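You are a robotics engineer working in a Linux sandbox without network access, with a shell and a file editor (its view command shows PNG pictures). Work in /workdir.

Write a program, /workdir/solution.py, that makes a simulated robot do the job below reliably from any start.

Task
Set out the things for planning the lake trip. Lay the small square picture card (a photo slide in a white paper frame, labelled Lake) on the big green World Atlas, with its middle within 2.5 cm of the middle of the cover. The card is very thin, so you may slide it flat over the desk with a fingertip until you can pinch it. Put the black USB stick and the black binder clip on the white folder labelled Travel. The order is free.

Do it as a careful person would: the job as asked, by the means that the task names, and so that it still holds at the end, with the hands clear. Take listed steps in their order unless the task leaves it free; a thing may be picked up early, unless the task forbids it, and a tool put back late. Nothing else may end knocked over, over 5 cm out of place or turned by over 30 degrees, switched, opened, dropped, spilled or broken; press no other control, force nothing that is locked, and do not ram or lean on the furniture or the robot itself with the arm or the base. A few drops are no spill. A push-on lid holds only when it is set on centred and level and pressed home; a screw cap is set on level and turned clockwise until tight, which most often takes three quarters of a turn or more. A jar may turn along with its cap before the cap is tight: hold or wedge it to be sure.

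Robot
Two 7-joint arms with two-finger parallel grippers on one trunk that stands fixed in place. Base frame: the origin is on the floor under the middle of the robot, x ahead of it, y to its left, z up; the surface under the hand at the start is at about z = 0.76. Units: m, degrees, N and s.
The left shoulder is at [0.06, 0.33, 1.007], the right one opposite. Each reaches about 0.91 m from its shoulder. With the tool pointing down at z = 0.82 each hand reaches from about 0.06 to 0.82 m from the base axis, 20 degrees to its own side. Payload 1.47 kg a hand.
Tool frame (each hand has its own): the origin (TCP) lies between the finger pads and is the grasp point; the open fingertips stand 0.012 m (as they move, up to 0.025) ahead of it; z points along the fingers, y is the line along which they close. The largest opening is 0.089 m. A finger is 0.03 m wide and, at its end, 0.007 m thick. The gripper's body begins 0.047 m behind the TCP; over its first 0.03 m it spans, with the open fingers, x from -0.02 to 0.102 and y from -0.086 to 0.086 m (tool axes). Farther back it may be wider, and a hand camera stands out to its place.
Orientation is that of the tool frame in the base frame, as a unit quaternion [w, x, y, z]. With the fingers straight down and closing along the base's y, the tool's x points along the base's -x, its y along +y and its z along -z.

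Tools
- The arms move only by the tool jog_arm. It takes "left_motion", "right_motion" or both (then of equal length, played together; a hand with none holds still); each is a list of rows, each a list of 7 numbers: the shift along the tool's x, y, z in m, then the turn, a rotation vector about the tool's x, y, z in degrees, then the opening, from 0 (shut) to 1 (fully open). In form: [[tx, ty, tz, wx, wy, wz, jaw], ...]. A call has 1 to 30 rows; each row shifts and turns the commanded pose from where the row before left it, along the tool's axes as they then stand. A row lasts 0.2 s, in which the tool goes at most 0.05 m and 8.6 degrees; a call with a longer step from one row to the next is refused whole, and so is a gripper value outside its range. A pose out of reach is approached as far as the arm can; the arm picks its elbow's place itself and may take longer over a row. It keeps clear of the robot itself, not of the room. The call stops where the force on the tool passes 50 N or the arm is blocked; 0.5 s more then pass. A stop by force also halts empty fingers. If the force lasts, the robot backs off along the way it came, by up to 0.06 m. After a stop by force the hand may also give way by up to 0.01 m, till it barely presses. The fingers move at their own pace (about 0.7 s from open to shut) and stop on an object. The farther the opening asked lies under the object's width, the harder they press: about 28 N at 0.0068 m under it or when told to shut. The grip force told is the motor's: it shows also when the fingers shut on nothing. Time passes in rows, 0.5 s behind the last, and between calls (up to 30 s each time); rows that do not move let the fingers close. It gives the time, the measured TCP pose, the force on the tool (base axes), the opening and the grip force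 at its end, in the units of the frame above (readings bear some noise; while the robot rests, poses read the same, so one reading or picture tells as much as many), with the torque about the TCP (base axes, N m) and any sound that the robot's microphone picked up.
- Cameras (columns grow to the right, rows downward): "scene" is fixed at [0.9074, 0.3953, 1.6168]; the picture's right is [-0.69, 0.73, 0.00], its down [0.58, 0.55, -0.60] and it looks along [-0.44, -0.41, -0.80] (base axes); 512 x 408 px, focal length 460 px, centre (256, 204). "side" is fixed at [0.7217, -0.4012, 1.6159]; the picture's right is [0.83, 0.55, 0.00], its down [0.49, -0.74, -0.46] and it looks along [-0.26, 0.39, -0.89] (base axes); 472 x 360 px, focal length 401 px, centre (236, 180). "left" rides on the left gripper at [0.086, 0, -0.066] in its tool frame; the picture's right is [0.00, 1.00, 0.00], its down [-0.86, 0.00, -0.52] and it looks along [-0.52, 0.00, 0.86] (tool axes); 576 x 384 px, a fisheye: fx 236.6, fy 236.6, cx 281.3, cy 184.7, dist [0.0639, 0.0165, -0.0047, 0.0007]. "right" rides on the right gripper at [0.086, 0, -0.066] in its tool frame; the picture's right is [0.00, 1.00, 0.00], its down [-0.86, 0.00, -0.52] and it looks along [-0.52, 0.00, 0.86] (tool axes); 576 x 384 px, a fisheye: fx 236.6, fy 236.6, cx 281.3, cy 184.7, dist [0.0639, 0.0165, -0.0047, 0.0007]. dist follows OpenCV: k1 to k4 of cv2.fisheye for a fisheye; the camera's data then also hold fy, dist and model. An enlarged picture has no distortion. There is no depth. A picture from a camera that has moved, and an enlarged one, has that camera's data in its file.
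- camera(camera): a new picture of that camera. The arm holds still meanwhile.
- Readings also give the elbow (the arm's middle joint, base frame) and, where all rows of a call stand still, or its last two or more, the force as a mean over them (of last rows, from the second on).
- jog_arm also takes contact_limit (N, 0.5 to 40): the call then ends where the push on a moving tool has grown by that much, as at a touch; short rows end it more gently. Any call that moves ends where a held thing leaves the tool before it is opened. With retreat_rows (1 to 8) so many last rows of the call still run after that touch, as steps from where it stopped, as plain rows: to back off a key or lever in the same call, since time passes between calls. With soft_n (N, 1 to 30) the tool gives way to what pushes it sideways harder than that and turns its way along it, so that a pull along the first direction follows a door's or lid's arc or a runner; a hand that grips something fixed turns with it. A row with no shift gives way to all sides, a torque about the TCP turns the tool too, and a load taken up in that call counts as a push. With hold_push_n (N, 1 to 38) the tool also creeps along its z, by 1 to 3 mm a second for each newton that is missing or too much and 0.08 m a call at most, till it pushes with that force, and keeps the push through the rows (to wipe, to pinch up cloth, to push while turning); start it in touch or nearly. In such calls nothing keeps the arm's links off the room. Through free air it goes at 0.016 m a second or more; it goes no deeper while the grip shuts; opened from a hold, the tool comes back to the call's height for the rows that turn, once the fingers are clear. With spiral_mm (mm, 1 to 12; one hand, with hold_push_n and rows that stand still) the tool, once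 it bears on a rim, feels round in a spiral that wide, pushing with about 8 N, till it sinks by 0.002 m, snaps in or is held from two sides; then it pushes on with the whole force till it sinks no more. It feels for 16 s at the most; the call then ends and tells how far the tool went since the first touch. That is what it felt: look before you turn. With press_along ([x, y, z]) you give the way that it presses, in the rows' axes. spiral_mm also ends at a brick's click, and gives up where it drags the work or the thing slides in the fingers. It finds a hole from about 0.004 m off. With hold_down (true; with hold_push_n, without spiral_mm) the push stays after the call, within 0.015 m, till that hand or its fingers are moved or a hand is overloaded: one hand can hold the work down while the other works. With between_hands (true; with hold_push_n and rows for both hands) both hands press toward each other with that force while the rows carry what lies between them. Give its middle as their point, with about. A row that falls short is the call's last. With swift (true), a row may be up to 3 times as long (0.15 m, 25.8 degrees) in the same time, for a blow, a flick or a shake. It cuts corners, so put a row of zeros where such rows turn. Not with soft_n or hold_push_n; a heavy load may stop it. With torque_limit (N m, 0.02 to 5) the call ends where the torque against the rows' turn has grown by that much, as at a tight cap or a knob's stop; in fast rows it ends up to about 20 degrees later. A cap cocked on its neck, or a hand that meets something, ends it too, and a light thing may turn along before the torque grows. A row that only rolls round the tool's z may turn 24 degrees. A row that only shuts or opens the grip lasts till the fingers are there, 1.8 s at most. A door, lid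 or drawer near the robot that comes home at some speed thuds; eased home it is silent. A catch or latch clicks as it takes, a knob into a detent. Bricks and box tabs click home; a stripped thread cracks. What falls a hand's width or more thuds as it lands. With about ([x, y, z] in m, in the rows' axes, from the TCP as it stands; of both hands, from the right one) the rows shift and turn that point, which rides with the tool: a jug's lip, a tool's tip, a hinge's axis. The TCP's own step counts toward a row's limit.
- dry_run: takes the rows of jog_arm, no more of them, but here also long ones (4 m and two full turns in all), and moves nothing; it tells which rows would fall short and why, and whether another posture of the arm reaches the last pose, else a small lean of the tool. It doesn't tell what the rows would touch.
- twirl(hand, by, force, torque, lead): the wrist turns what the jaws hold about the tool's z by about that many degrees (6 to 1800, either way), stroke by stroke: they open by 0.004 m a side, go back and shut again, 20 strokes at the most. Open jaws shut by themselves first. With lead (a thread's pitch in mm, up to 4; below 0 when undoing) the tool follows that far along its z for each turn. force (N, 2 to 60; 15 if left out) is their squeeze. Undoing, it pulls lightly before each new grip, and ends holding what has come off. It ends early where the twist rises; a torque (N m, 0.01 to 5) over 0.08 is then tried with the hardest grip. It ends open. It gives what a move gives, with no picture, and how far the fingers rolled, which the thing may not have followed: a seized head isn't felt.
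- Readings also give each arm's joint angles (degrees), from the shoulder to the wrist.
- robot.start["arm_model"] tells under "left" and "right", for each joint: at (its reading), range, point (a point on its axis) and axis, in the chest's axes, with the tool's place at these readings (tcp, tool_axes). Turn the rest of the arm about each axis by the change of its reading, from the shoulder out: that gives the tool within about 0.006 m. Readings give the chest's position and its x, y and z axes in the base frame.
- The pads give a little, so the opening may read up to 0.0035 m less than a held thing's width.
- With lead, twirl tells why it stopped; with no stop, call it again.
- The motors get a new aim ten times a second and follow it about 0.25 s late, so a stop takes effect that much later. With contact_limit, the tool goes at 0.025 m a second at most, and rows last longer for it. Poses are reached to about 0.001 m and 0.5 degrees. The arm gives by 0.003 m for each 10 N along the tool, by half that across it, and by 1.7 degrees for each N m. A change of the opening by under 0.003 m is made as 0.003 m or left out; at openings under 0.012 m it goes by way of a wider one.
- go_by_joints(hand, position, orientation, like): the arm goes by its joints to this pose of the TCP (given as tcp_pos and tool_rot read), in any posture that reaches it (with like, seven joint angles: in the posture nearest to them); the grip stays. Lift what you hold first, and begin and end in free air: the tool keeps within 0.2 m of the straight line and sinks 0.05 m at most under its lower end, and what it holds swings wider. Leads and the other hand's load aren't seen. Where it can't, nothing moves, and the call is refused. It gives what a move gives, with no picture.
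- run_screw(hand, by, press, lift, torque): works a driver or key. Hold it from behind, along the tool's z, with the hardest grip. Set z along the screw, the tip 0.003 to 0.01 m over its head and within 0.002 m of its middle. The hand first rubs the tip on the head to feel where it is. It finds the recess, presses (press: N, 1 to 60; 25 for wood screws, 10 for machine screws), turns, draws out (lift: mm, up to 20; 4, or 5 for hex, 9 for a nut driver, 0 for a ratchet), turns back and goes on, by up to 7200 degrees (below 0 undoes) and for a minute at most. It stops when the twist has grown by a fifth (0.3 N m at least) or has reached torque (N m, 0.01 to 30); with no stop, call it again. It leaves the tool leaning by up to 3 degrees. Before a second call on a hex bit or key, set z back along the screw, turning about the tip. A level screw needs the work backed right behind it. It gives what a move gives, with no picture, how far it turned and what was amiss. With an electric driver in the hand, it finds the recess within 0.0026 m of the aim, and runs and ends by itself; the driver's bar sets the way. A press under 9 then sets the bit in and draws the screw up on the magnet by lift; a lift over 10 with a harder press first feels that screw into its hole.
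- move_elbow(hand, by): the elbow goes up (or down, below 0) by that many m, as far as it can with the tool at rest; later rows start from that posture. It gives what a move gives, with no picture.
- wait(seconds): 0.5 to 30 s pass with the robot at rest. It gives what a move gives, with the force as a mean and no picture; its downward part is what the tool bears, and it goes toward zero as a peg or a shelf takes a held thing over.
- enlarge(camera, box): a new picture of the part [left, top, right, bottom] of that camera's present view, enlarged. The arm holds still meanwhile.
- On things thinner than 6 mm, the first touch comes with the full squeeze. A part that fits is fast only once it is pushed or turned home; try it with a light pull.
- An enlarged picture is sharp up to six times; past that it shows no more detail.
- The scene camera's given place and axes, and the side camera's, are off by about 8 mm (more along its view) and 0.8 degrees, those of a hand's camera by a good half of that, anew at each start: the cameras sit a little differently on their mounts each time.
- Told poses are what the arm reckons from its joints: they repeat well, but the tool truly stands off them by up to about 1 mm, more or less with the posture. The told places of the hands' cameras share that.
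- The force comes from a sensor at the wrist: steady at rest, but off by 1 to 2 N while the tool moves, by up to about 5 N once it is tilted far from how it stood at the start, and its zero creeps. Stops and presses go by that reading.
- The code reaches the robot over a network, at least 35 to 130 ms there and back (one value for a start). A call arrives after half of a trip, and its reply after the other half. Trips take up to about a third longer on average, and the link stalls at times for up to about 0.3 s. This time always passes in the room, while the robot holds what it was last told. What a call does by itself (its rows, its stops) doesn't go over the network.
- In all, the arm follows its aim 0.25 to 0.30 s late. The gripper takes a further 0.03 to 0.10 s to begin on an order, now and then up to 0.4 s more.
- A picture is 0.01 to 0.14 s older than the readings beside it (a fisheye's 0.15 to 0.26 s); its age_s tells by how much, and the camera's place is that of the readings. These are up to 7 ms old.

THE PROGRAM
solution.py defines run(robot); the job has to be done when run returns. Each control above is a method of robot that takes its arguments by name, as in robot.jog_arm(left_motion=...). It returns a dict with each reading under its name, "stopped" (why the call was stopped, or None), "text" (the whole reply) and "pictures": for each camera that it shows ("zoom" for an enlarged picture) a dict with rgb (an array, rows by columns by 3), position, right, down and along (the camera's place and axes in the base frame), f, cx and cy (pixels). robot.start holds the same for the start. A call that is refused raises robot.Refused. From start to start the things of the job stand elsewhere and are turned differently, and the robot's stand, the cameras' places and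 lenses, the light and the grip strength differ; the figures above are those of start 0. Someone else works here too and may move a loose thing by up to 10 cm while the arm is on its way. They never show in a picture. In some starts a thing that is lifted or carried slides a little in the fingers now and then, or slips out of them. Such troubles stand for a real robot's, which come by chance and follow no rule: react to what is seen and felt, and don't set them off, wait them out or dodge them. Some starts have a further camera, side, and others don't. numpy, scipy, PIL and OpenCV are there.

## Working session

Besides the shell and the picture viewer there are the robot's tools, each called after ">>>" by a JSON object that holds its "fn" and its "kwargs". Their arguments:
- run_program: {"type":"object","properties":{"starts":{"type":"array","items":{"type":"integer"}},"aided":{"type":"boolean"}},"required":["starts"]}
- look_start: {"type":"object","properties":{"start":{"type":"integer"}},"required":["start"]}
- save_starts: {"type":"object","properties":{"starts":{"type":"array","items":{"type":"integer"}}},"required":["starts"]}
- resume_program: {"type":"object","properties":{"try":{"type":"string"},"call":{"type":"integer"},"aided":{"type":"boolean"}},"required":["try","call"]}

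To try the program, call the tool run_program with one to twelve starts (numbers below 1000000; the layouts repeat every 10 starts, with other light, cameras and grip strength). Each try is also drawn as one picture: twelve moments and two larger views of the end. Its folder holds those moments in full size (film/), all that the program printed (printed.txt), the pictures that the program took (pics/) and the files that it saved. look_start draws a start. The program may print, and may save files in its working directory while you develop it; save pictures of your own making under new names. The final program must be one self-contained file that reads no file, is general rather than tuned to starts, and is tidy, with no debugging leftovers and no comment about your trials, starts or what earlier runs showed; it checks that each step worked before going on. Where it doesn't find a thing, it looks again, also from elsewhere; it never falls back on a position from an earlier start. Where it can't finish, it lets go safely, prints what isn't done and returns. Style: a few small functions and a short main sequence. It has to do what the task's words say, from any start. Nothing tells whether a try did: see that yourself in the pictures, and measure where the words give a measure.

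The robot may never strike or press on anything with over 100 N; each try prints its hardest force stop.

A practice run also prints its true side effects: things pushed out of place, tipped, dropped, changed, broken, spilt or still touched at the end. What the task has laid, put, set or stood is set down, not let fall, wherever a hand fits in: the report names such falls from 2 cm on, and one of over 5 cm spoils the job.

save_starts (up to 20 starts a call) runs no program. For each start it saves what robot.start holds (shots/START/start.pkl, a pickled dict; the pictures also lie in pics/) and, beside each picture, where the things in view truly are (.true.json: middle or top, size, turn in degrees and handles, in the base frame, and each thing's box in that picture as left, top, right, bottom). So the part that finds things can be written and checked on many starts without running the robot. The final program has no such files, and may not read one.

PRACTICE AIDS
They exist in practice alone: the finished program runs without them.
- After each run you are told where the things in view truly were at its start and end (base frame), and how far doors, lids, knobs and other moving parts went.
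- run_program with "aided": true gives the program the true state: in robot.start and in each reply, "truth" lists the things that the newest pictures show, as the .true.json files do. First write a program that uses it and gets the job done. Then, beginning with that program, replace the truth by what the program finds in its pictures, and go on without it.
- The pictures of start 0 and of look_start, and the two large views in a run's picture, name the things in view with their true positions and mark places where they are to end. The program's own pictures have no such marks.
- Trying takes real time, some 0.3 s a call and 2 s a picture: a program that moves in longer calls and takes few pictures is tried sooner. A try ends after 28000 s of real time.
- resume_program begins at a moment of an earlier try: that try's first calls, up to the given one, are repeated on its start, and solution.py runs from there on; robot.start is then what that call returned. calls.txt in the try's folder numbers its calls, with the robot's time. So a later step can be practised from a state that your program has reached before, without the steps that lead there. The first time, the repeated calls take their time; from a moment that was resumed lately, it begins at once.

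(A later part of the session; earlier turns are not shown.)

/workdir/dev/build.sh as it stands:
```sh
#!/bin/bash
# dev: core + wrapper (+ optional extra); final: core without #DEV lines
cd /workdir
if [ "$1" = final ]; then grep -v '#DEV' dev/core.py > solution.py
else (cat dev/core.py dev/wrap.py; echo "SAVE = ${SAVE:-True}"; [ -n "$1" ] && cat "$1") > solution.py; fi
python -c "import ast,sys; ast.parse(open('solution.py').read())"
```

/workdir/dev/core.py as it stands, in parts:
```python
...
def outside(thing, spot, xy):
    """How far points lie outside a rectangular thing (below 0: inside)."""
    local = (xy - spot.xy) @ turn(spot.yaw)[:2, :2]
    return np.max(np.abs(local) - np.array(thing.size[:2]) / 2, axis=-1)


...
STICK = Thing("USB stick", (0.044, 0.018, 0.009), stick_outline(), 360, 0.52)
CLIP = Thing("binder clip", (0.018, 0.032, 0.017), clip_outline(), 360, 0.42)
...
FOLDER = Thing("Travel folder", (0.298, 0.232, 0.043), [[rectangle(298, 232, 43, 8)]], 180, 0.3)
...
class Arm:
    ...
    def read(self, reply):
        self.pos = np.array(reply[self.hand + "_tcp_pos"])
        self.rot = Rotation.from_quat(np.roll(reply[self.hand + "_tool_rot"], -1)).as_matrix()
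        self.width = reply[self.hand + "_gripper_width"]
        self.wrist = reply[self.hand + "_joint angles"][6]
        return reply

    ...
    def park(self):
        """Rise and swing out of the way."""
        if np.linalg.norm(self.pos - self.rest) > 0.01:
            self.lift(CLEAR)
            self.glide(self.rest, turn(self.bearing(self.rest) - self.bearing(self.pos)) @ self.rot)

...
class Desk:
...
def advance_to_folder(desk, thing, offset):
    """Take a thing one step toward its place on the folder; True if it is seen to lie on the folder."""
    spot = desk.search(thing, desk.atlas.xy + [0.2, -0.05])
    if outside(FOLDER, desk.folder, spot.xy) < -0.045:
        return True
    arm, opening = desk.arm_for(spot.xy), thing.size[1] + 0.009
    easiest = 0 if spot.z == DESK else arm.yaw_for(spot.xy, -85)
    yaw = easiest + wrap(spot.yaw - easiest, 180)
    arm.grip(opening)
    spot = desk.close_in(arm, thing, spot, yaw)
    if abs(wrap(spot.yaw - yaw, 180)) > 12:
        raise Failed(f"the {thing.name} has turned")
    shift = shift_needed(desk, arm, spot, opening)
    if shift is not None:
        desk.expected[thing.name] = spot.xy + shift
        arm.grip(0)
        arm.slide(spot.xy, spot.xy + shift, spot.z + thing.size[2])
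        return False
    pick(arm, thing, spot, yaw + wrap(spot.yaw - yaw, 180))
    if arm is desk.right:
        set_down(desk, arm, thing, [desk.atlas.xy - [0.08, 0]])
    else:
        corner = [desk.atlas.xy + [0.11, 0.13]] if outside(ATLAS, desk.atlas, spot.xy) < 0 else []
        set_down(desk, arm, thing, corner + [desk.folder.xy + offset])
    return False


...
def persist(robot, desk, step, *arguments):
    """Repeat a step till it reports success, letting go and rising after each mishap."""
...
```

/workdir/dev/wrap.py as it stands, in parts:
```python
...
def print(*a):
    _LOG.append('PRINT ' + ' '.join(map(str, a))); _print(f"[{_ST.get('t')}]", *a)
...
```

>>> {"fn": "run_program", "kwargs": {"starts": [2170,3271,4372,5473,6574,7675,8776,9877,10978,12079], "aided": false}}

```text
start 2170: the program ran to its end; ended at 325 s after 184 calls; force stops 0; side effects: none; picture: runs/023_start2170/film.png
truly, at the start (base frame, m): photo slide middle [0.481, 0.04, 0.761], turned -89.0 degrees; book middle [0.47, -0.17, 0.777], turned -90.0 degrees; usb stick middle [0.66, -0.258, 0.764], turned -61.0 degrees; file folder middle [0.7, 0.252, 0.798], turned 58.0 degrees; binder clip middle [0.684, -0.181, 0.768], turned -128.0 degrees; stapled manual middle [0.575, -0.46, 0.763], turned -82.0 degrees; letter middle [0.56, -0.495, 0.787], its own corners [[0.423, -0.418, 0.79], [0.451, -0.605, 0.77], [0.697, -0.572, 0.789], [0.668, -0.385, 0.766]], 100% lying open; monitor middle [0.85, -0.265, 0.975], turned -88.0 degrees; lid middle [0.69, -0.08, 0.799], turned -90.0 degrees; balm jar middle [0.69, -0.08, 0.781], turned -90.0 degrees; lid middle [0.725, -0.02, 0.844], turned -90.0 degrees; keyboard middle [0.595, -0.575, 0.778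], turned -52.0 degrees; stapled report middle [0.65, 0.27, 0.773], turned -70.0 degrees; file folder middle [0.66, 0.276, 0.781], turned 14.0 degrees; file folder middle [0.62, 0.3, 0.764], turned -30.0 degrees; stapled report middle [0.69, 0.27, 0.79], turned -30.0 degrees
truly, at the end (base frame, m): photo slide middle [0.465, -0.167, 0.796], turned -137.0 degrees; book middle [0.47, -0.17, 0.777], turned -90.0 degrees; usb stick middle [0.699, 0.299, 0.807], turned 27.0 degrees; file folder middle [0.7, 0.252, 0.798], turned 58.0 degrees; binder clip middle [0.707, 0.222, 0.811], turned -70.0 degrees; letter middle [0.56, -0.495, 0.787], its own corners [[0.423, -0.418, 0.79], [0.451, -0.605, 0.77], [0.697, -0.572, 0.789], [0.668, -0.385, 0.766]], 100% lying open; stapled manual middle [0.575, -0.46, 0.763], turned -82.0 degrees; keyboard middle [0.595, -0.575, 0.778], turned -52.0 degrees; file folder middle [0.62, 0.3, 0.764], turned -30.0 degrees; file folder middle [0.66, 0.276, 0.781], turned 14.0 degrees; stapled report middle [0.65, 0.27, 0.773], turned -70.0 degrees; keyboard enter key middle [0.635, -0.622, 0.786], slid to -0.0 (shut 0.0, open 0.003); stapled report middle [0.69, 0.27, 0.79], turned -30.0 degrees; legal pad middle [0.52, -0.73, 0.763], turned 10.0 degrees; keyboard print key middle [0.701, -0.613, 0.786], slid to -0.0 (shut 0.0, open 0.003)
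truly, parts that move: computer eject key slides from 0 (shut) to 3 (open) mm: -0 at the start, -0 to -0 on the way, -0 at the end; computer backup key slides from 0 (shut) to 3 (open) mm: -0 at the start, -0 to -0 on the way, -0 at the end; keyboard enter key slides from 0 (shut) to 3 (open) mm: -0 at the start, -0 to -0 on the way, -0 at the end; computer power key slides from 0 (shut) to 3 (open) mm: -0 at the start, -0 to -0 on the way, -0 at the end; disc tray slides from 0 (shut) to 140 (open) mm: 0 at the start, 0 to 0 on the way, 0 at the end; keyboard print key slides from 0 (shut) to 3 (open) mm: -0 at the start, -0 to -0 on the way, -0 at the end; telephone talk key slides from 0 (shut) to 3 (open) mm: -0 at the start, -0 to -0 on the way, -0 at the end; telephone erase key slides from 0 (shut) to 3 (open) mm: -0 at the start, -0 to -0 on the way, -0 at the end
Trying again: the USB stick is not in the grip
Done.

start 3271: the program ran to its end; ended at 382 s after 208 calls; force stops 1, the hardest at 50 N; side effects: none; picture: runs/023_start3271/film.png
truly, at the start (base frame, m): photo slide middle [0.34, 0.181, 0.761], turned -105.0 degrees; book middle [0.42, -0.17, 0.777], turned -90.0 degrees; usb stick middle [0.624, -0.292, 0.764], turned 82.0 degrees; file folder middle [0.65, 0.252, 0.798], turned 58.0 degrees; binder clip middle [0.616, -0.155, 0.768], turned -29.0 degrees; stapled report middle [0.6, 0.27, 0.773], turned -70.0 degrees; file folder middle [0.61, 0.276, 0.781], turned 14.0 degrees; lid middle [0.675, -0.02, 0.844], turned -90.0 degrees; file folder middle [0.57, 0.3, 0.764], turned -30.0 degrees; stapled report middle [0.64, 0.27, 0.79], turned -30.0 degrees; vitamin bottle middle [0.675, -0.02, 0.804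], turned -90.0 degrees; lid middle [0.64, -0.08, 0.799], turned -90.0 degrees; lid middle [0.77, 0.04, 0.879], turned -90.0 degrees; monitor middle [0.8, -0.265, 0.975], turned -88.0 degrees; balm jar middle [0.64, -0.08, 0.781], turned -90.0 degrees; ink bottle middle [0.77, 0.04, 0.821], turned -90.0 degrees
truly, at the end (base frame, m): photo slide middle [0.426, -0.174, 0.796], turned -162.0 degrees; book middle [0.42, -0.17, 0.777], turned -90.0 degrees; usb stick middle [0.647, 0.298, 0.807], turned 27.0 degrees; file folder middle [0.65, 0.252, 0.798], turned 58.0 degrees; binder clip middle [0.657, 0.219, 0.811], turned -71.0 degrees; letter middle [0.51, -0.495, 0.787], its own corners [[0.373, -0.418, 0.79], [0.401, -0.605, 0.77], [0.647, -0.572, 0.789], [0.618, -0.385, 0.766]], 100% lying open; stapled manual middle [0.525, -0.46, 0.763], turned -82.0 degrees; computer eject key middle [0.637, 0.63, 1.003], slid to -0.0 (shut 0.0, open 0.003); keyboard middle [0.545, -0.575, 0.778], turned -52.0 degrees; computer backup key middle [0.637, 0.645, 0.95], slid to -0.0 (shut 0.0, open 0.003); file folder middle [0.57, 0.3, 0.764], turned -30.0 degrees; file folder middle [0.61, 0.276, 0.781], turned 14.0 degrees; stapled report middle [0.6, 0.27, 0.773], turned -70.0 degrees; keyboard enter key middle [0.585, -0.622, 0.786], slid to -0.0 (shut 0.0, open 0.003); stapled report middle [0.64, 0.27, 0.79], turned -30.0 degrees; computer power key middle [0.637, 0.72, 0.95], slid to -0.0 (shut 0.0, open 0.003)
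truly, parts that move: computer eject key slides from 0 (shut) to 3 (open) mm: -0 at the start, -0 to -0 on the way, -0 at the end; computer backup key slides from 0 (shut) to 3 (open) mm: -0 at the start, -0 to -0 on the way, -0 at the end; computer power key slides from 0 (shut) to 3 (open) mm: -0 at the start, -0 to -0 on the way, -0 at the end; keyboard enter key slides from 0 (shut) to 3 (open) mm: -0 at the start, -0 to -0 on the way, -0 at the end; disc tray slides from 0 (shut) to 140 (open) mm: 0 at the start, 0 to 0 on the way, 0 at the end; keyboard print key slides from 0 (shut) to 3 (open) mm: -0 at the start, -0 to -0 on the way, -0 at the end; telephone talk key slides from 0 (shut) to 3 (open) mm: -0 at the start, -0 to -0 on the way, -0 at the end; telephone erase key slides from 0 (shut) to 3 (open) mm: -0 at the start, -0 to -0 on the way, -0 at the end
Done.

start 4372: the program ran to its end; ended at 350 s after 186 calls; force stops 0; side effects: none; picture: runs/023_start4372/film.png
truly, at the start (base frame, m): photo slide middle [0.496, 0.021, 0.761], turned 60.0 degrees; book middle [0.42, -0.22, 0.777], turned -90.0 degrees; usb stick middle [0.617, -0.356, 0.764], turned 153.0 degrees; file folder middle [0.65, 0.202, 0.798], turned 58.0 degrees; binder clip middle [0.608, -0.253, 0.768], turned -23.0 degrees; lid middle [0.675, -0.07, 0.844], turned -90.0 degrees; stapled report middle [0.6, 0.22, 0.773], turned -70.0 degrees; file folder middle [0.61, 0.226, 0.781], turned 14.0 degrees; file folder middle [0.57, 0.25, 0.764], turned -30.0 degrees; stapled report middle [0.64, 0.22, 0.79], turned -30.0 degrees; vitamin bottle middle [0.675, -0.07, 0.804], turned -90.0 degrees; lid middle [0.64, -0.13, 0.799], turned -90.0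 degrees; balm jar middle [0.64, -0.13, 0.781], turned -90.0 degrees; lid middle [0.77, -0.01, 0.879], turned -90.0 degrees; ink bottle middle [0.77, -0.01, 0.821], turned -90.0 degrees; monitor middle [0.8, -0.315, 0.975], turned -88.0 degrees
truly, at the end (base frame, m): photo slide middle [0.426, -0.215, 0.796], turned 0.0 degrees; book middle [0.42, -0.22, 0.777], turned -90.0 degrees; usb stick middle [0.641, 0.24, 0.807], turned -158.0 degrees; file folder middle [0.65, 0.202, 0.798], turned 58.0 degrees; binder clip middle [0.662, 0.165, 0.811], turned -76.0 degrees; computer eject key middle [0.637, 0.58, 1.003], slid to -0.0 (shut 0.0, open 0.003); letter middle [0.51, -0.545, 0.787], its own corners [[0.373, -0.468, 0.79], [0.401, -0.655, 0.77], [0.647, -0.622, 0.789], [0.618, -0.435, 0.766]], 100% lying open; computer backup key middle [0.637, 0.595, 0.95], slid to -0.0 (shut 0.0, open 0.003); stapled manual middle [0.525, -0.51, 0.763], turned -82.0 degrees; keyboard middle [0.545, -0.625, 0.778], turned -52.0 degrees; computer power key middle [0.637, 0.67, 0.95], slid to -0.0 (shut 0.0, open 0.003); file folder middle [0.57, 0.25, 0.764], turned -30.0 degrees; file folder middle [0.61, 0.226, 0.781], turned 14.0 degrees; stapled report middle [0.6, 0.22, 0.773], turned -70.0 degrees; monitor middle [0.8, -0.315, 0.975], turned -88.0 degrees; stapled report middle [0.64, 0.22, 0.79], turned -30.0 degrees
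truly, parts that move: keyboard tray slides from 0 (shut) to 280 (open) mm: 0 at the start, 0 to 0 on the way, 0 at the end; keyboard enter key slides from 0 (shut) to 3 (open) mm: -0 at the start, -0 to -0 on the way, -0 at the end; monitor power key slides from 0 (shut) to 3 (open) mm: -0 at the start, -0 to -0 on the way, -0 at the end; keyboard print key slides from 0 (shut) to 3 (open) mm: -0 at the start, -0 to -0 on the way, -0 at the end; computer eject key slides from 0 (shut) to 3 (open) mm: -0 at the start, -0 to -0 on the way, -0 at the end; computer backup key slides from 0 (shut) to 3 (open) mm: -0 at the start, -0 to -0 on the way, -0 at the end; computer power key slides from 0 (shut) to 3 (open) mm: -0 at the start, -0 to -0 on the way, -0 at the end; disc tray slides from 0 (shut) to 140 (open) mm: 0 at the start, 0 to 0 on the way, 0 at the end
Done.

start 5473: the program ran to its end; ended at 317 s after 174 calls; force stops 0; side effects: none; picture: runs/023_start5473/film.png
truly, at the start (base frame, m): photo slide middle [0.48, 0.011, 0.761], turned -13.0 degrees; book middle [0.47, -0.22, 0.777], turned -90.0 degrees; usb stick middle [0.668, -0.306, 0.764], turned 67.0 degrees; file folder middle [0.7, 0.202, 0.798], turned 58.0 degrees; binder clip middle [0.672, -0.205, 0.768], turned -32.0 degrees; stapled report middle [0.65, 0.22, 0.773], turned -70.0 degrees; file folder middle [0.66, 0.226, 0.781], turned 14.0 degrees; file folder middle [0.62, 0.25, 0.764], turned -30.0 degrees; stapled report middle [0.69, 0.22, 0.79], turned -30.0 degrees; lid middle [0.69, -0.13, 0.799], turned -90.0 degrees; balm jar middle [0.69, -0.13, 0.781], turned -90.0 degrees; stapled manual middle [0.575, -0.51, 0.763], turned -82.0 degrees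; lid middle [0.725, -0.07, 0.844], turned -90.0 degrees; letter middle [0.56, -0.545, 0.787], its own corners [[0.423, -0.468, 0.79], [0.451, -0.655, 0.77], [0.697, -0.622, 0.789], [0.668, -0.435, 0.766]], 100% lying open; monitor middle [0.85, -0.315, 0.975], turned -88.0 degrees; vitamin bottle middle [0.725, -0.07, 0.804], turned -90.0 degrees
truly, at the end (base frame, m): photo slide middle [0.476, -0.225, 0.796], turned -69.0 degrees; book middle [0.47, -0.22, 0.777], turned -90.0 degrees; usb stick middle [0.7, 0.247, 0.807], turned 22.0 degrees; file folder middle [0.7, 0.202, 0.798], turned 58.0 degrees; binder clip middle [0.71, 0.168, 0.811], turned -75.0 degrees; letter middle [0.56, -0.545, 0.787], its own corners [[0.423, -0.468, 0.79], [0.451, -0.655, 0.77], [0.697, -0.622, 0.789], [0.668, -0.435, 0.766]], 100% lying open; stapled manual middle [0.575, -0.51, 0.763], turned -82.0 degrees; computer backup key middle [0.687, 0.595, 0.95], slid to -0.0 (shut 0.0, open 0.003); keyboard middle [0.595, -0.625, 0.778], turned -52.0 degrees; file folder middle [0.62, 0.25, 0.764], turned -30.0 degrees; computer power key middle [0.687, 0.67, 0.95], slid to -0.0 (shut 0.0, open 0.003); file folder middle [0.66, 0.226, 0.781], turned 14.0 degrees; stapled report middle [0.65, 0.22, 0.773], turned -70.0 degrees; keyboard enter key middle [0.635, -0.672, 0.786], slid to -0.0 (shut 0.0, open 0.003); stapled report middle [0.69, 0.22, 0.79], turned -30.0 degrees; monitor middle [0.85, -0.315, 0.975], turned -88.0 degrees
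truly, parts that move: computer backup key slides from 0 (shut) to 3 (open) mm: -0 at the start, -0 to -0 on the way, -0 at the end; keyboard enter key slides from 0 (shut) to 3 (open) mm: -0 at the start, -0 to -0 on the way, -0 at the end; computer eject key slides from 0 (shut) to 3 (open) mm: -0 at the start, -0 to -0 on the way, -0 at the end; computer power key slides from 0 (shut) to 3 (open) mm: -0 at the start, -0 to -0 on the way, -0 at the end; disc tray slides from 0 (shut) to 140 (open) mm: 0 at the start, 0 to 0 on the way, 0 at the end; telephone talk key slides from 0 (shut) to 3 (open) mm: -0 at the start, -0 to -0 on the way, -0 at the end; telephone hash key slides from 0 (shut) to 3 (open) mm: -0 at the start, -0 to -0 on the way, -0 at the end; telephone zero key slides from 0 (shut) to 3 (open) mm: -0 at the start, -0 to -0 on the way, -0 at the end
Done.

start 6574: the program ran to its end; ended at 355 s after 203 calls; force stops 0; side effects: none; picture: runs/023_start6574/film.png
truly, at the start (base frame, m): photo slide middle [0.342, 0.011, 0.761], turned 32.0 degrees; book middle [0.42, -0.22, 0.777], turned -90.0 degrees; usb stick middle [0.62, -0.373, 0.764], turned -175.0 degrees; file folder middle [0.65, 0.202, 0.798], turned 58.0 degrees; binder clip middle [0.623, -0.282, 0.768], turned -156.0 degrees; monitor middle [0.8, -0.315, 0.975], turned -88.0 degrees; stapled manual middle [0.525, -0.51, 0.763], turned -82.0 degrees; letter middle [0.51, -0.545, 0.787], its own corners [[0.373, -0.468, 0.79], [0.401, -0.655, 0.77], [0.647, -0.622, 0.789], [0.618, -0.435, 0.766]], 100% lying open; lid middle [0.64, -0.13, 0.799], turned -90.0 degrees; balm jar middle [0.64, -0.13, 0.781], turned -90.0 degrees; lid middle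 [0.675, -0.07, 0.844], turned -90.0 degrees; vitamin bottle middle [0.675, -0.07, 0.804], turned -90.0 degrees; keyboard middle [0.545, -0.625, 0.778], turned -52.0 degrees; stapled report middle [0.6, 0.22, 0.773], turned -70.0 degrees; file folder middle [0.61, 0.226, 0.781], turned 14.0 degrees; file folder middle [0.57, 0.25, 0.764], turned -30.0 degrees
truly, at the end (base frame, m): photo slide middle [0.418, -0.219, 0.796], turned -28.0 degrees; book middle [0.42, -0.22, 0.777], turned -90.0 degrees; usb stick middle [0.606, 0.143, 0.807], turned -168.0 degrees; file folder middle [0.65, 0.202, 0.798], turned 58.0 degrees; binder clip middle [0.662, 0.166, 0.811], turned -76.0 degrees; letter middle [0.51, -0.545, 0.787], its own corners [[0.373, -0.468, 0.79], [0.401, -0.655, 0.77], [0.647, -0.622, 0.789], [0.618, -0.435, 0.766]], 100% lying open; stapled manual middle [0.525, -0.51, 0.763], turned -82.0 degrees; keyboard middle [0.545, -0.625, 0.778], turned -52.0 degrees; file folder middle [0.57, 0.25, 0.764], turned -30.0 degrees; file folder middle [0.61, 0.226, 0.781], turned 14.0 degrees; stapled report middle [0.6, 0.22, 0.773], turned -70.0 degrees; monitor middle [0.8, -0.315, 0.975], turned -88.0 degrees; stapled report middle [0.64, 0.22, 0.79], turned -30.0 degrees; keyboard enter key middle [0.585, -0.672, 0.786], slid to -0.0 (shut 0.0, open 0.003); keyboard print key middle [0.651, -0.663, 0.786], slid to -0.0 (shut 0.0, open 0.003); lid middle [0.64, -0.13, 0.799], turned -90.0 degrees
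truly, parts that move: computer eject key slides from 0 (shut) to 3 (open) mm: -0 at the start, -0 to -0 on the way, -0 at the end; computer backup key slides from 0 (shut) to 3 (open) mm: -0 at the start, -0 to -0 on the way, -0 at the end; computer power key slides from 0 (shut) to 3 (open) mm: -0 at the start, -0 to -0 on the way, -0 at the end; disc tray slides from 0 (shut) to 140 (open) mm: 0 at the start, 0 to 0 on the way, 0 at the end; keyboard enter key slides from 0 (shut) to 3 (open) mm: -0 at the start, -0 to -0 on the way, -0 at the end; keyboard print key slides from 0 (shut) to 3 (open) mm: -0 at the start, -0 to -0 on the way, -0 at the end; telephone talk key slides from 0 (shut) to 3 (open) mm: -0 at the start, -0 to -0 on the way, -0 at the end; telephone hash key slides from 0 (shut) to 3 (open) mm: -0 at the start, -0 to -0 on the way, -0 at the end
Trying again: stopped in row 5 (left hand): the held thing left the tool
Trying again: stopped in row 14 (left hand): the held thing left the tool
Trying again: stopped in row 10 (left hand): the held thing left the tool
Done.

start 7675: the program ran to its end; ended at 314 s after 177 calls; force stops 0; side effects: none; picture: runs/023_start7675/film.png
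truly, at the start (base frame, m): photo slide middle [0.455, 0.007, 0.761], turned 42.0 degrees; book middle [0.42, -0.22, 0.777], turned -90.0 degrees; usb stick middle [0.63, -0.354, 0.764], turned 107.0 degrees; file folder middle [0.65, 0.202, 0.798], turned 58.0 degrees; binder clip middle [0.62, -0.22, 0.768], turned -70.0 degrees; stapled report middle [0.6, 0.22, 0.773], turned -70.0 degrees; file folder middle [0.61, 0.226, 0.781], turned 14.0 degrees; lid middle [0.675, -0.07, 0.844], turned -90.0 degrees; file folder middle [0.57, 0.25, 0.764], turned -30.0 degrees; stapled report middle [0.64, 0.22, 0.79], turned -30.0 degrees; vitamin bottle middle [0.675, -0.07, 0.804], turned -90.0 degrees; lid middle [0.64, -0.13, 0.799], turned -90.0 degrees; lid middle [0.77, -0.01, 0.879], turned -90.0 degrees; balm jar middle [0.64, -0.13, 0.781], turned -90.0 degrees; ink bottle middle [0.77, -0.01, 0.821], turned -90.0 degrees; monitor middle [0.8, -0.315, 0.975], turned -88.0 degrees
truly, at the end (base frame, m): photo slide middle [0.419, -0.22, 0.796], turned -19.0 degrees; book middle [0.42, -0.22, 0.777], turned -90.0 degrees; usb stick middle [0.643, 0.24, 0.807], turned -159.0 degrees; file folder middle [0.65, 0.202, 0.798], turned 58.0 degrees; binder clip middle [0.664, 0.166, 0.811], turned -76.0 degrees; computer eject key middle [0.637, 0.58, 1.003], slid to -0.0 (shut 0.0, open 0.003); letter middle [0.51, -0.545, 0.787], its own corners [[0.373, -0.468, 0.79], [0.401, -0.655, 0.77], [0.647, -0.622, 0.789], [0.618, -0.435, 0.766]], 100% lying open; computer backup key middle [0.637, 0.595, 0.95], slid to -0.0 (shut 0.0, open 0.003); stapled manual middle [0.525, -0.51, 0.763], turned -82.0 degrees; keyboard middle [0.545, -0.625, 0.778], turned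 -52.0 degrees; computer power key middle [0.637, 0.67, 0.95], slid to -0.0 (shut 0.0, open 0.003); file folder middle [0.57, 0.25, 0.764], turned -30.0 degrees; disc tray middle [0.695, 0.63, 1.031], slid to 0.0 (shut 0.0, open 0.14); file folder middle [0.61, 0.226, 0.781], turned 14.0 degrees; stapled report middle [0.6, 0.22, 0.773], turned -70.0 degrees; monitor middle [0.8, -0.315, 0.975], turned -88.0 degrees
truly, parts that move: disc tray slides from 0 (shut) to 140 (open) mm: 0 at the start, 0 to 0 on the way, 0 at the end; keyboard enter key slides from 0 (shut) to 3 (open) mm: -0 at the start, -0 to -0 on the way, -0 at the end; monitor power key slides from 0 (shut) to 3 (open) mm: -0 at the start, -0 to -0 on the way, -0 at the end; computer eject key slides from 0 (shut) to 3 (open) mm: -0 at the start, -0 to -0 on the way, -0 at the end; computer backup key slides from 0 (shut) to 3 (open) mm: -0 at the start, -0 to -0 on the way, -0 at the end; computer power key slides from 0 (shut) to 3 (open) mm: -0 at the start, -0 to -0 on the way, -0 at the end; keyboard print key slides from 0 (shut) to 3 (open) mm: -0 at the start, -0 to -0 on the way, -0 at the end; telephone talk key slides from 0 (shut) to 3 (open) mm: -0 at the start, -0 to -0 on the way, -0 at the end
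Trying again: stopped in row 11 (right hand): the held thing left the tool
Done.

start 8776: the program ran to its end; ended at 304 s after 173 calls; force stops 0; side effects: none; picture: runs/023_start8776/film.png
truly, at the start (base frame, m): photo slide middle [0.496, 0.108, 0.761], turned -125.0 degrees; book middle [0.47, -0.12, 0.777], turned -90.0 degrees; usb stick middle [0.694, -0.144, 0.764], turned -53.0 degrees; file folder middle [0.7, 0.302, 0.798], turned 58.0 degrees; binder clip middle [0.656, 0.07, 0.768], turned -77.0 degrees; file folder middle [0.66, 0.326, 0.781], turned 14.0 degrees; stapled report middle [0.65, 0.32, 0.773], turned -70.0 degrees; file folder middle [0.62, 0.35, 0.764], turned -30.0 degrees; stapled report middle [0.69, 0.32, 0.79], turned -30.0 degrees; lid middle [0.69, -0.03, 0.799], turned -90.0 degrees; balm jar middle [0.69, -0.03, 0.781], turned -90.0 degrees; lid middle [0.725, 0.03, 0.844], turned -90.0 degrees; lid middle [0.82, 0.09, 0.879], turned -90.0 degrees; stapled manual middle [0.575, -0.41, 0.763], turned -82.0 degrees; vitamin bottle middle [0.725, 0.03, 0.804], turned -90.0 degrees; computer eject key middle [0.687, 0.68, 1.003], slid to -0.0 (shut 0.0, open 0.003)
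truly, at the end (base frame, m): photo slide middle [0.475, -0.12, 0.796], turned 175.0 degrees; book middle [0.47, -0.12, 0.777], turned -90.0 degrees; usb stick middle [0.702, 0.348, 0.807], turned 31.0 degrees; file folder middle [0.7, 0.302, 0.798], turned 58.0 degrees; binder clip middle [0.708, 0.27, 0.811], turned -66.0 degrees; letter middle [0.56, -0.445, 0.787], its own corners [[0.423, -0.368, 0.79], [0.451, -0.555, 0.77], [0.697, -0.522, 0.789], [0.668, -0.335, 0.766]], 100% lying open; stapled manual middle [0.575, -0.41, 0.763], turned -82.0 degrees; keyboard middle [0.595, -0.525, 0.778], turned -52.0 degrees; file folder middle [0.62, 0.35, 0.764], turned -30.0 degrees; keyboard enter key middle [0.635, -0.572, 0.786], slid to -0.0 (shut 0.0, open 0.003); file folder middle [0.66, 0.326, 0.781], turned 14.0 degrees; stapled report middle [0.65, 0.32, 0.773], turned -70.0 degrees; stapled report middle [0.69, 0.32, 0.79], turned -30.0 degrees; legal pad middle [0.52, -0.68, 0.763], turned 10.0 degrees; keyboard print key middle [0.701, -0.563, 0.786], slid to -0.0 (shut 0.0, open 0.003); monitor power key middle [0.811, -0.442, 0.863], slid to -0.0 (shut 0.0, open 0.003)
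truly, parts that move: computer eject key slides from 0 (shut) to 3 (open) mm: -0 at the start, -0 to -0 on the way, -0 at the end; keyboard enter key slides from 0 (shut) to 3 (open) mm: -0 at the start, -0 to -0 on the way, -0 at the end; computer backup key slides from 0 (shut) to 3 (open) mm: -0 at the start, -0 to -0 on the way, -0 at the end; keyboard print key slides from 0 (shut) to 3 (open) mm: -0 at the start, -0 to -0 on the way, -0 at the end; telephone talk key slides from 0 (shut) to 3 (open) mm: -0 at the start, -0 to -0 on the way, -0 at the end; telephone erase key slides from 0 (shut) to 3 (open) mm: -0 at the start, -0 to -0 on the way, -0 at the end; telephone play key slides from 0 (shut) to 3 (open) mm: -0 at the start, -0 to -0 on the way, -0 at the end; keyboard tray slides from 0 (shut) to 280 (open) mm: 0 at the start, 0 to 0 on the way, 0 at the end
Done.

start 9877: the program ran to its end; ended at 339 s after 179 calls; force stops 0; side effects: none; picture: runs/023_start9877/film.png
truly, at the start (base frame, m): photo slide middle [0.608, 0.008, 0.761], turned -6.0 degrees; book middle [0.47, -0.22, 0.777], turned -90.0 degrees; usb stick middle [0.709, -0.266, 0.764], turned 78.0 degrees; file folder middle [0.7, 0.202, 0.798], turned 58.0 degrees; binder clip middle [0.672, -0.193, 0.768], turned -124.0 degrees; file folder middle [0.66, 0.226, 0.781], turned 14.0 degrees; stapled report middle [0.65, 0.22, 0.773], turned -70.0 degrees; stapled report middle [0.69, 0.22, 0.79], turned -30.0 degrees; file folder middle [0.62, 0.25, 0.764], turned -30.0 degrees; lid middle [0.725, -0.07, 0.844], turned -90.0 degrees; lid middle [0.82, -0.01, 0.879], turned -90.0 degrees; lid middle [0.69, -0.13, 0.799], turned -90.0 degrees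; vitamin bottle middle [0.725, -0.07, 0.804], turned -90.0 degrees; stapled manual middle [0.575, -0.51, 0.763], turned -82.0 degrees; letter middle [0.56, -0.545, 0.787], its own corners [[0.423, -0.468, 0.79], [0.451, -0.655, 0.77], [0.697, -0.622, 0.789], [0.668, -0.435, 0.766]], 100% lying open; balm jar middle [0.69, -0.13, 0.781], turned -90.0 degrees
truly, at the end (base frame, m): photo slide middle [0.475, -0.228, 0.796], turned -66.0 degrees; book middle [0.47, -0.22, 0.777], turned -90.0 degrees; usb stick middle [0.704, 0.245, 0.807], turned 22.0 degrees; file folder middle [0.7, 0.202, 0.798], turned 58.0 degrees; binder clip middle [0.713, 0.167, 0.811], turned -74.0 degrees; letter middle [0.56, -0.545, 0.787], its own corners [[0.423, -0.468, 0.79], [0.451, -0.655, 0.77], [0.697, -0.622, 0.789], [0.668, -0.435, 0.766]], 100% lying open; stapled manual middle [0.575, -0.51, 0.763], turned -82.0 degrees; keyboard middle [0.595, -0.625, 0.778], turned -52.0 degrees; file folder middle [0.62, 0.25, 0.764], turned -30.0 degrees; file folder middle [0.66, 0.226, 0.781], turned 14.0 degrees; stapled report middle [0.65, 0.22, 0.773], turned -70.0 degrees; keyboard enter key middle [0.635, -0.672, 0.786], slid to -0.0 (shut 0.0, open 0.003); stapled report middle [0.69, 0.22, 0.79], turned -30.0 degrees; monitor middle [0.85, -0.315, 0.975], turned -88.0 degrees
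truly, parts that move: computer backup key slides from 0 (shut) to 3 (open) mm: -0 at the start, -0 to -0 on the way, -0 at the end; keyboard enter key slides from 0 (shut) to 3 (open) mm: -0 at the start, -0 to -0 on the way, -0 at the end; computer eject key slides from 0 (shut) to 3 (open) mm: -0 at the start, -0 to -0 on the way, -0 at the end; computer power key slides from 0 (shut) to 3 (open) mm: -0 at the start, -0 to -0 on the way, -0 at the end; disc tray slides from 0 (shut) to 140 (open) mm: 0 at the start, 0 to 0 on the way, 0 at the end; telephone talk key slides from 0 (shut) to 3 (open) mm: -0 at the start, -0 to -0 on the way, -0 at the end; telephone hash key slides from 0 (shut) to 3 (open) mm: -0 at the start, -0 to -0 on the way, -0 at the end; telephone zero key slides from 0 (shut) to 3 (open) mm: -0 at the start, -0 to -0 on the way, -0 at the end
Done.

start 10978: the program ran to its end; ended at 302 s after 175 calls; force stops 0; side effects: none; picture: runs/023_start10978/film.png
truly, at the start (base frame, m): photo slide middle [0.402, 0.008, 0.761], turned -153.0 degrees; book middle [0.47, -0.22, 0.777], turned -90.0 degrees; usb stick middle [0.713, -0.347, 0.764], turned -78.0 degrees; file folder middle [0.7, 0.202, 0.798], turned 58.0 degrees; binder clip middle [0.67, -0.22, 0.768], turned -70.0 degrees; stapled report middle [0.65, 0.22, 0.773], turned -70.0 degrees; file folder middle [0.66, 0.226, 0.781], turned 14.0 degrees; file folder middle [0.62, 0.25, 0.764], turned -30.0 degrees; stapled report middle [0.69, 0.22, 0.79], turned -30.0 degrees; lid middle [0.725, -0.07, 0.844], turned -90.0 degrees; vitamin bottle middle [0.725, -0.07, 0.804], turned -90.0 degrees; lid middle [0.82, -0.01, 0.879], turned -90.0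 degrees; lid middle [0.69, -0.13, 0.799], turned -90.0 degrees; ink bottle middle [0.82, -0.01, 0.821], turned -90.0 degrees; balm jar middle [0.69, -0.13, 0.781], turned -90.0 degrees; letter middle [0.56, -0.545, 0.787], its own corners [[0.423, -0.468, 0.79], [0.451, -0.655, 0.77], [0.697, -0.622, 0.789], [0.668, -0.435, 0.766]], 100% lying open
truly, at the end (base frame, m): photo slide middle [0.469, -0.217, 0.796], turned 148.0 degrees; book middle [0.47, -0.22, 0.777], turned -90.0 degrees; usb stick middle [0.705, 0.246, 0.807], turned 22.0 degrees; file folder middle [0.7, 0.202, 0.798], turned 58.0 degrees; binder clip middle [0.71, 0.166, 0.811], turned -75.0 degrees; letter middle [0.56, -0.545, 0.787], its own corners [[0.423, -0.468, 0.79], [0.451, -0.655, 0.77], [0.697, -0.622, 0.789], [0.668, -0.435, 0.766]], 100% lying open; stapled manual middle [0.575, -0.51, 0.763], turned -82.0 degrees; computer backup key middle [0.687, 0.595, 0.95], slid to -0.0 (shut 0.0, open 0.003); keyboard middle [0.595, -0.625, 0.778], turned -52.0 degrees; file folder middle [0.62, 0.25, 0.764], turned -30.0 degrees; file folder middle [0.66, 0.226, 0.781], turned 14.0 degrees; stapled report middle [0.65, 0.22, 0.773], turned -70.0 degrees; keyboard enter key middle [0.635, -0.672, 0.786], slid to -0.0 (shut 0.0, open 0.003); stapled report middle [0.69, 0.22, 0.79], turned -30.0 degrees; monitor middle [0.85, -0.315, 0.975], turned -88.0 degrees
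truly, parts that move: computer backup key slides from 0 (shut) to 3 (open) mm: -0 at the start, -0 to -0 on the way, -0 at the end; keyboard enter key slides from 0 (shut) to 3 (open) mm: -0 at the start, -0 to -0 on the way, -0 at the end; computer eject key slides from 0 (shut) to 3 (open) mm: -0 at the start, -0 to -0 on the way, -0 at the end; computer power key slides from 0 (shut) to 3 (open) mm: -0 at the start, -0 to -0 on the way, -0 at the end; disc tray slides from 0 (shut) to 140 (open) mm: 0 at the start, 0 to 0 on the way, 0 at the end; telephone talk key slides from 0 (shut) to 3 (open) mm: -0 at the start, -0 to -0 on the way, -0 at the end; telephone hash key slides from 0 (shut) to 3 (open) mm: -0 at the start, -0 to -0 on the way, -0 at the end; telephone zero key slides from 0 (shut) to 3 (open) mm: -0 at the start, -0 to -0 on the way, -0 at the end
Done.

start 12079: the program ran to its end; ended at 380 s after 209 calls; force stops 0; side effects: none; picture: runs/023_start12079/film.png
truly, at the start (base frame, m): photo slide middle [0.553, -0.021, 0.761], turned -95.0 degrees; book middle [0.47, -0.22, 0.777], turned -90.0 degrees; usb stick middle [0.714, -0.338, 0.764], turned -78.0 degrees; file folder middle [0.7, 0.202, 0.798], turned 58.0 degrees; binder clip middle [0.67, -0.22, 0.768], turned -70.0 degrees; lid middle [0.69, -0.13, 0.799], turned -90.0 degrees; stapled report middle [0.65, 0.22, 0.773], turned -70.0 degrees; file folder middle [0.62, 0.25, 0.764], turned -30.0 degrees; file folder middle [0.66, 0.226, 0.781], turned 14.0 degrees; balm jar middle [0.69, -0.13, 0.781], turned -90.0 degrees; stapled report middle [0.69, 0.22, 0.79], turned -30.0 degrees; lid middle [0.725, -0.07, 0.844], turned -90.0 degrees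; stapled manual middle [0.575, -0.51, 0.763], turned -82.0 degrees; vitamin bottle middle [0.725, -0.07, 0.804], turned -90.0 degrees; letter middle [0.56, -0.545, 0.787], its own corners [[0.423, -0.468, 0.79], [0.451, -0.655, 0.77], [0.697, -0.622, 0.789], [0.668, -0.435, 0.766]], 100% lying open; monitor middle [0.85, -0.315, 0.975], turned -88.0 degrees
truly, at the end (base frame, m): photo slide middle [0.467, -0.219, 0.796], turned -146.0 degrees; book middle [0.47, -0.22, 0.777], turned -90.0 degrees; usb stick middle [0.704, 0.245, 0.807], turned 22.0 degrees; file folder middle [0.7, 0.202, 0.798], turned 58.0 degrees; binder clip middle [0.682, 0.159, 0.811], turned 106.0 degrees; letter middle [0.56, -0.545, 0.787], its own corners [[0.423, -0.468, 0.79], [0.451, -0.655, 0.77], [0.697, -0.622, 0.789], [0.668, -0.435, 0.766]], 100% lying open; stapled manual middle [0.575, -0.51, 0.763], turned -82.0 degrees; keyboard middle [0.595, -0.625, 0.778], turned -52.0 degrees; file folder middle [0.62, 0.25, 0.764], turned -30.0 degrees; file folder middle [0.66, 0.226, 0.781], turned 14.0 degrees; stapled report middle [0.65, 0.22, 0.773], turned -70.0 degrees; keyboard enter key middle [0.635, -0.672, 0.786], slid to -0.0 (shut 0.0, open 0.003); stapled report middle [0.69, 0.22, 0.79], turned -30.0 degrees; monitor middle [0.85, -0.315, 0.975], turned -88.0 degrees
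truly, parts that move: computer eject key slides from 0 (shut) to 3 (open) mm: -0 at the start, -0 to -0 on the way, -0 at the end; computer backup key slides from 0 (shut) to 3 (open) mm: -0 at the start, -0 to -0 on the way, -0 at the end; computer power key slides from 0 (shut) to 3 (open) mm: -0 at the start, -0 to -0 on the way, -0 at the end; disc tray slides from 0 (shut) to 140 (open) mm: 0 at the start, 0 to 0 on the way, 0 at the end; keyboard enter key slides from 0 (shut) to 3 (open) mm: -0 at the start, -0 to -0 on the way, -0 at the end; telephone talk key slides from 0 (shut) to 3 (open) mm: -0 at the start, -0 to -0 on the way, -0 at the end; telephone hash key slides from 0 (shut) to 3 (open) mm: -0 at the start, -0 to -0 on the way, -0 at the end; telephone zero key slides from 0 (shut) to 3 (open) mm: -0 at the start, -0 to -0 on the way, -0 at the end
Trying again: the binder clip is no longer under the hand
Done.
```

View /workdir/runs/023_start6574/film.png

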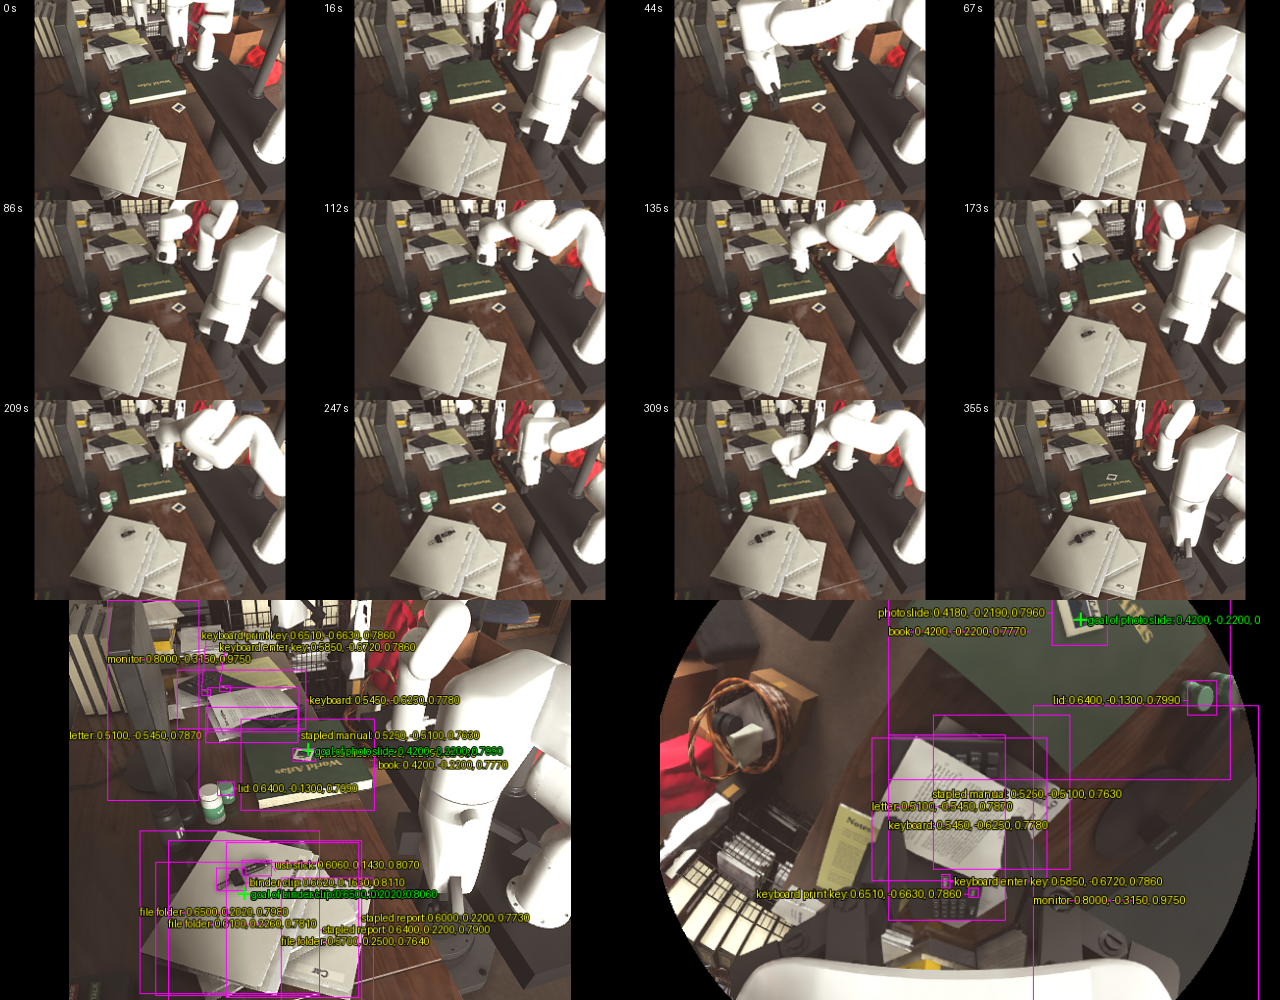

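View /workdir/runs/023_start3271/film.png

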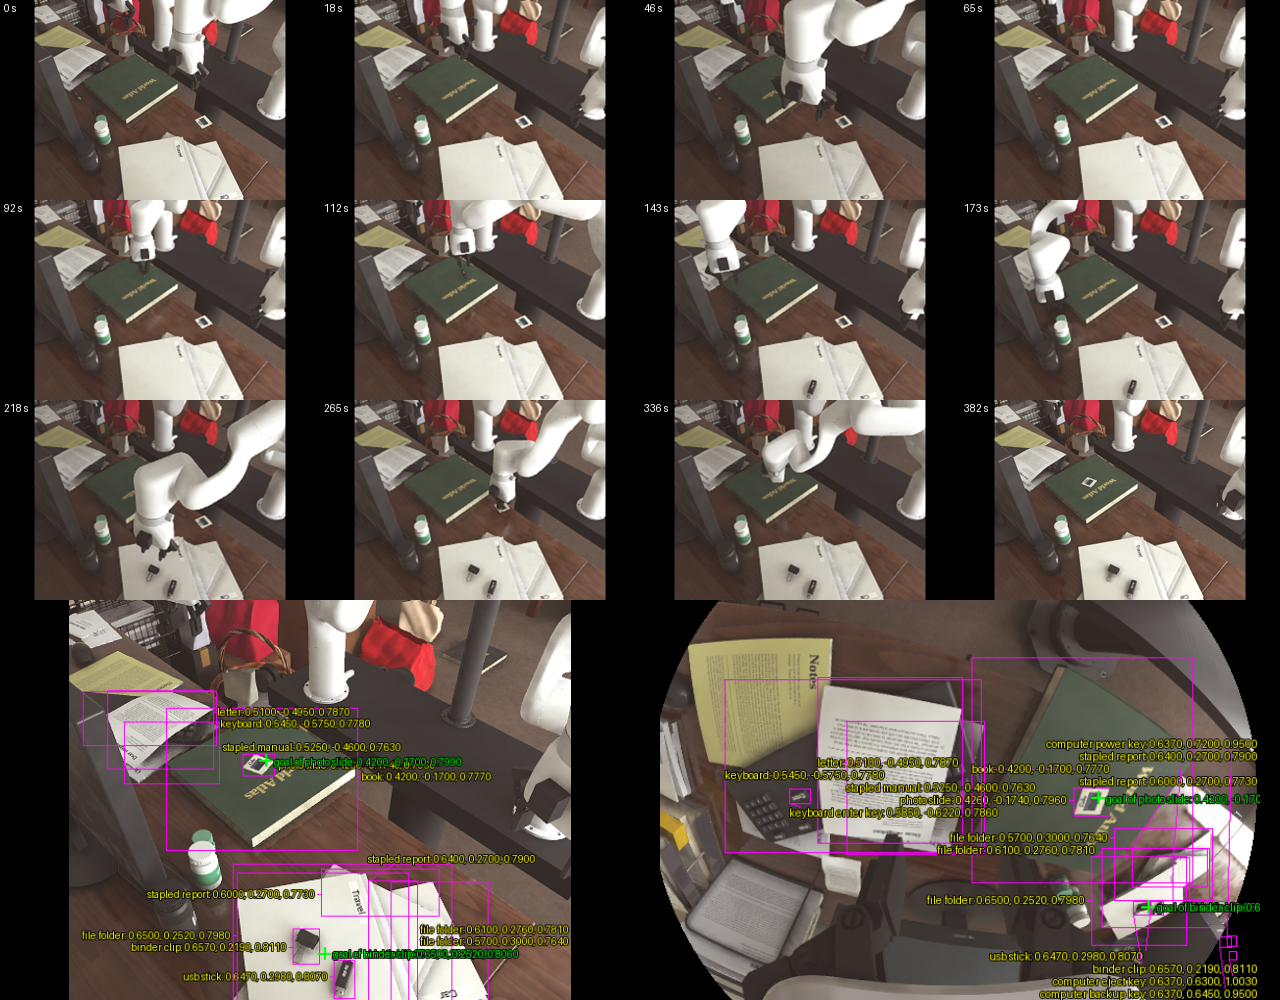

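```bash
cd /workdir; md5sum solution.py runs/023_start3271/solution.py; grep -nE "note\(|DEV|open\(|truth|pickle" solution.py; awk '$2>225 && $2<335 {printf "%s:%s%s ", $1,$2,($4=="jog_arm"?"":"("$4")")}' runs/023_start3271/calls.txt; echo; grep -hE "STOP.*(50 N|passed|limit)" runs/0{13,14,15,16,17,21}_*/log.txt | cut -c1-110 | head
```

```text
82bceb5925ed2faf925250ce06e216b5  solution.py
82bceb5925ed2faf925250ce06e216b5  runs/023_start3271/solution.py
123:225.1 124:226.3(wait) 125:226.4(enlarge) 126:228.0 127:229.7 128:235.3 129:238.3 130:241.8 131:242.7 132:244.5 133:245.9 134:250.4 135:251.5(wait) 136:251.7(enlarge) 137:256.9 138:258.1 139:264.8 140:265.9 141:267.5 142:268.3 143:269.5(wait) 144:269.6(enlarge) 145:274.8 146:276.0 147:276.9 148:278.6 149:280.2 150:281.0 151:285.5 152:286.6(wait) 153:286.7(enlarge) 154:288.1 155:288.9 156:293.4 157:294.5(wait) 158:294.6(enlarge) 159:299.9 160:301.1 161:303.0 162:304.6 163:305.6 164:306.8(wait) 165:306.9(enlarge) 166:307.9 167:309.0(wait) 168:309.1(enlarge) 169:310.5 170:311.7 171:317.6(go_by_joints) 172:318.6 173:320.1 174:322.7 175:325.4 176:326.6 177:327.5 178:328.9 179:330.4 180:333.2 
290 t=480.9 L slide<draw_to_edge p=[0.3357 0.007  0.7861] F=[ 0.3 -0.1  0.8] w=0.0 q=[-1, 16, 49, 138, -23, 34
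94 t=113.4 L <module> p=[0.337  0.0398 0.7858] F=[ 0.3 -0.5  0.2] w=0.0 q=[15, 8, 30, 143, -8, 30, -128] STOP 
110 t=130.4 L <module> p=[0.3345 0.0497 0.7856] F=[ 0.1 -0.3  1. ] w=0.0 q=[14, 7, 31, 145, -7, 29, -130] STOP
122 t=142.2 L <module> p=[0.3364 0.0505 0.7864] F=[-0.2  0.1  2.2] w=0.0081 q=[14, 7, 31, 145, -7, 30, -130] S
129 t=149.7 L <module> p=[0.3358 0.046  0.786 ] F=[-0.4 -0.4  2. ] w=0.0081 q=[14, 7, 31, 144, -7, 30, -129] S
98 t=113.1 L <module> p=[0.385  0.0434 0.7858] F=[-0.2  0.3  0.2] w=0.0 q=[12, 14, 29, 136, -12, 32, -130] STO
100 t=115.7 L <module> p=[0.3847 0.048  0.7859] F=[ 0.   0.3 -0.1] w=0.0 q=[12, 13, 29, 137, -11, 32, -131] ST
103 t=118.6 L <module> p=[0.3843 0.0396 0.786 ] F=[-0.3  0.2  0.4] w=0.0 q=[12, 14, 29, 136, -12, 33, -129] ST
105 t=120.7 L <module> p=[0.384  0.0491 0.7862] F=[ 0.   0.4 -0.1] w=0.0 q=[11, 13, 29, 137, -11, 32, -131] ST
108 t=124.3 L <module> p=[0.3845 0.0493 0.786 ] F=[-0.1  0.6 -0.4] w=0.0 q=[11, 13, 29, 137, -11, 32, -131] ST
```

```bash
cd /workdir; cp solution.py dev/final_023.py; python - <<'E'
s=open('dev/core.py').read()
def rep(a,b):
    global s
    assert s.count(a)==1,a
    s=s.replace(a,b)
rep('''on the folder; True if it is seen to lie on the folder."""''','''on the folder; True if it is seen to lie there."""''')
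rep("    if outside(FOLDER, desk.folder, spot.xy) < -0.045:\n","    if np.linalg.norm(spot.xy - desk.folder.xy - offset) < 0.025:\n")
open('dev/core.py','w').write(s)
E
cat > dev/x5.py <<'E'

def _run(robot):
    desk = Desk(robot)
    persist(robot, desk, get_ready)
    for thing, first, last in (STICK, [-0.035, -0.055], [0, 0.04]), (CLIP, [-0.05, -0.1], [0, -0.04]):
        print(persist(robot, desk, advance_to_folder, thing, first), persist(robot, desk, advance_to_folder, thing, last))
    desk.left.park(); desk.right.park()
E
SAVE=False dev/build.sh dev/x5.py
```

```text
(no output)
```

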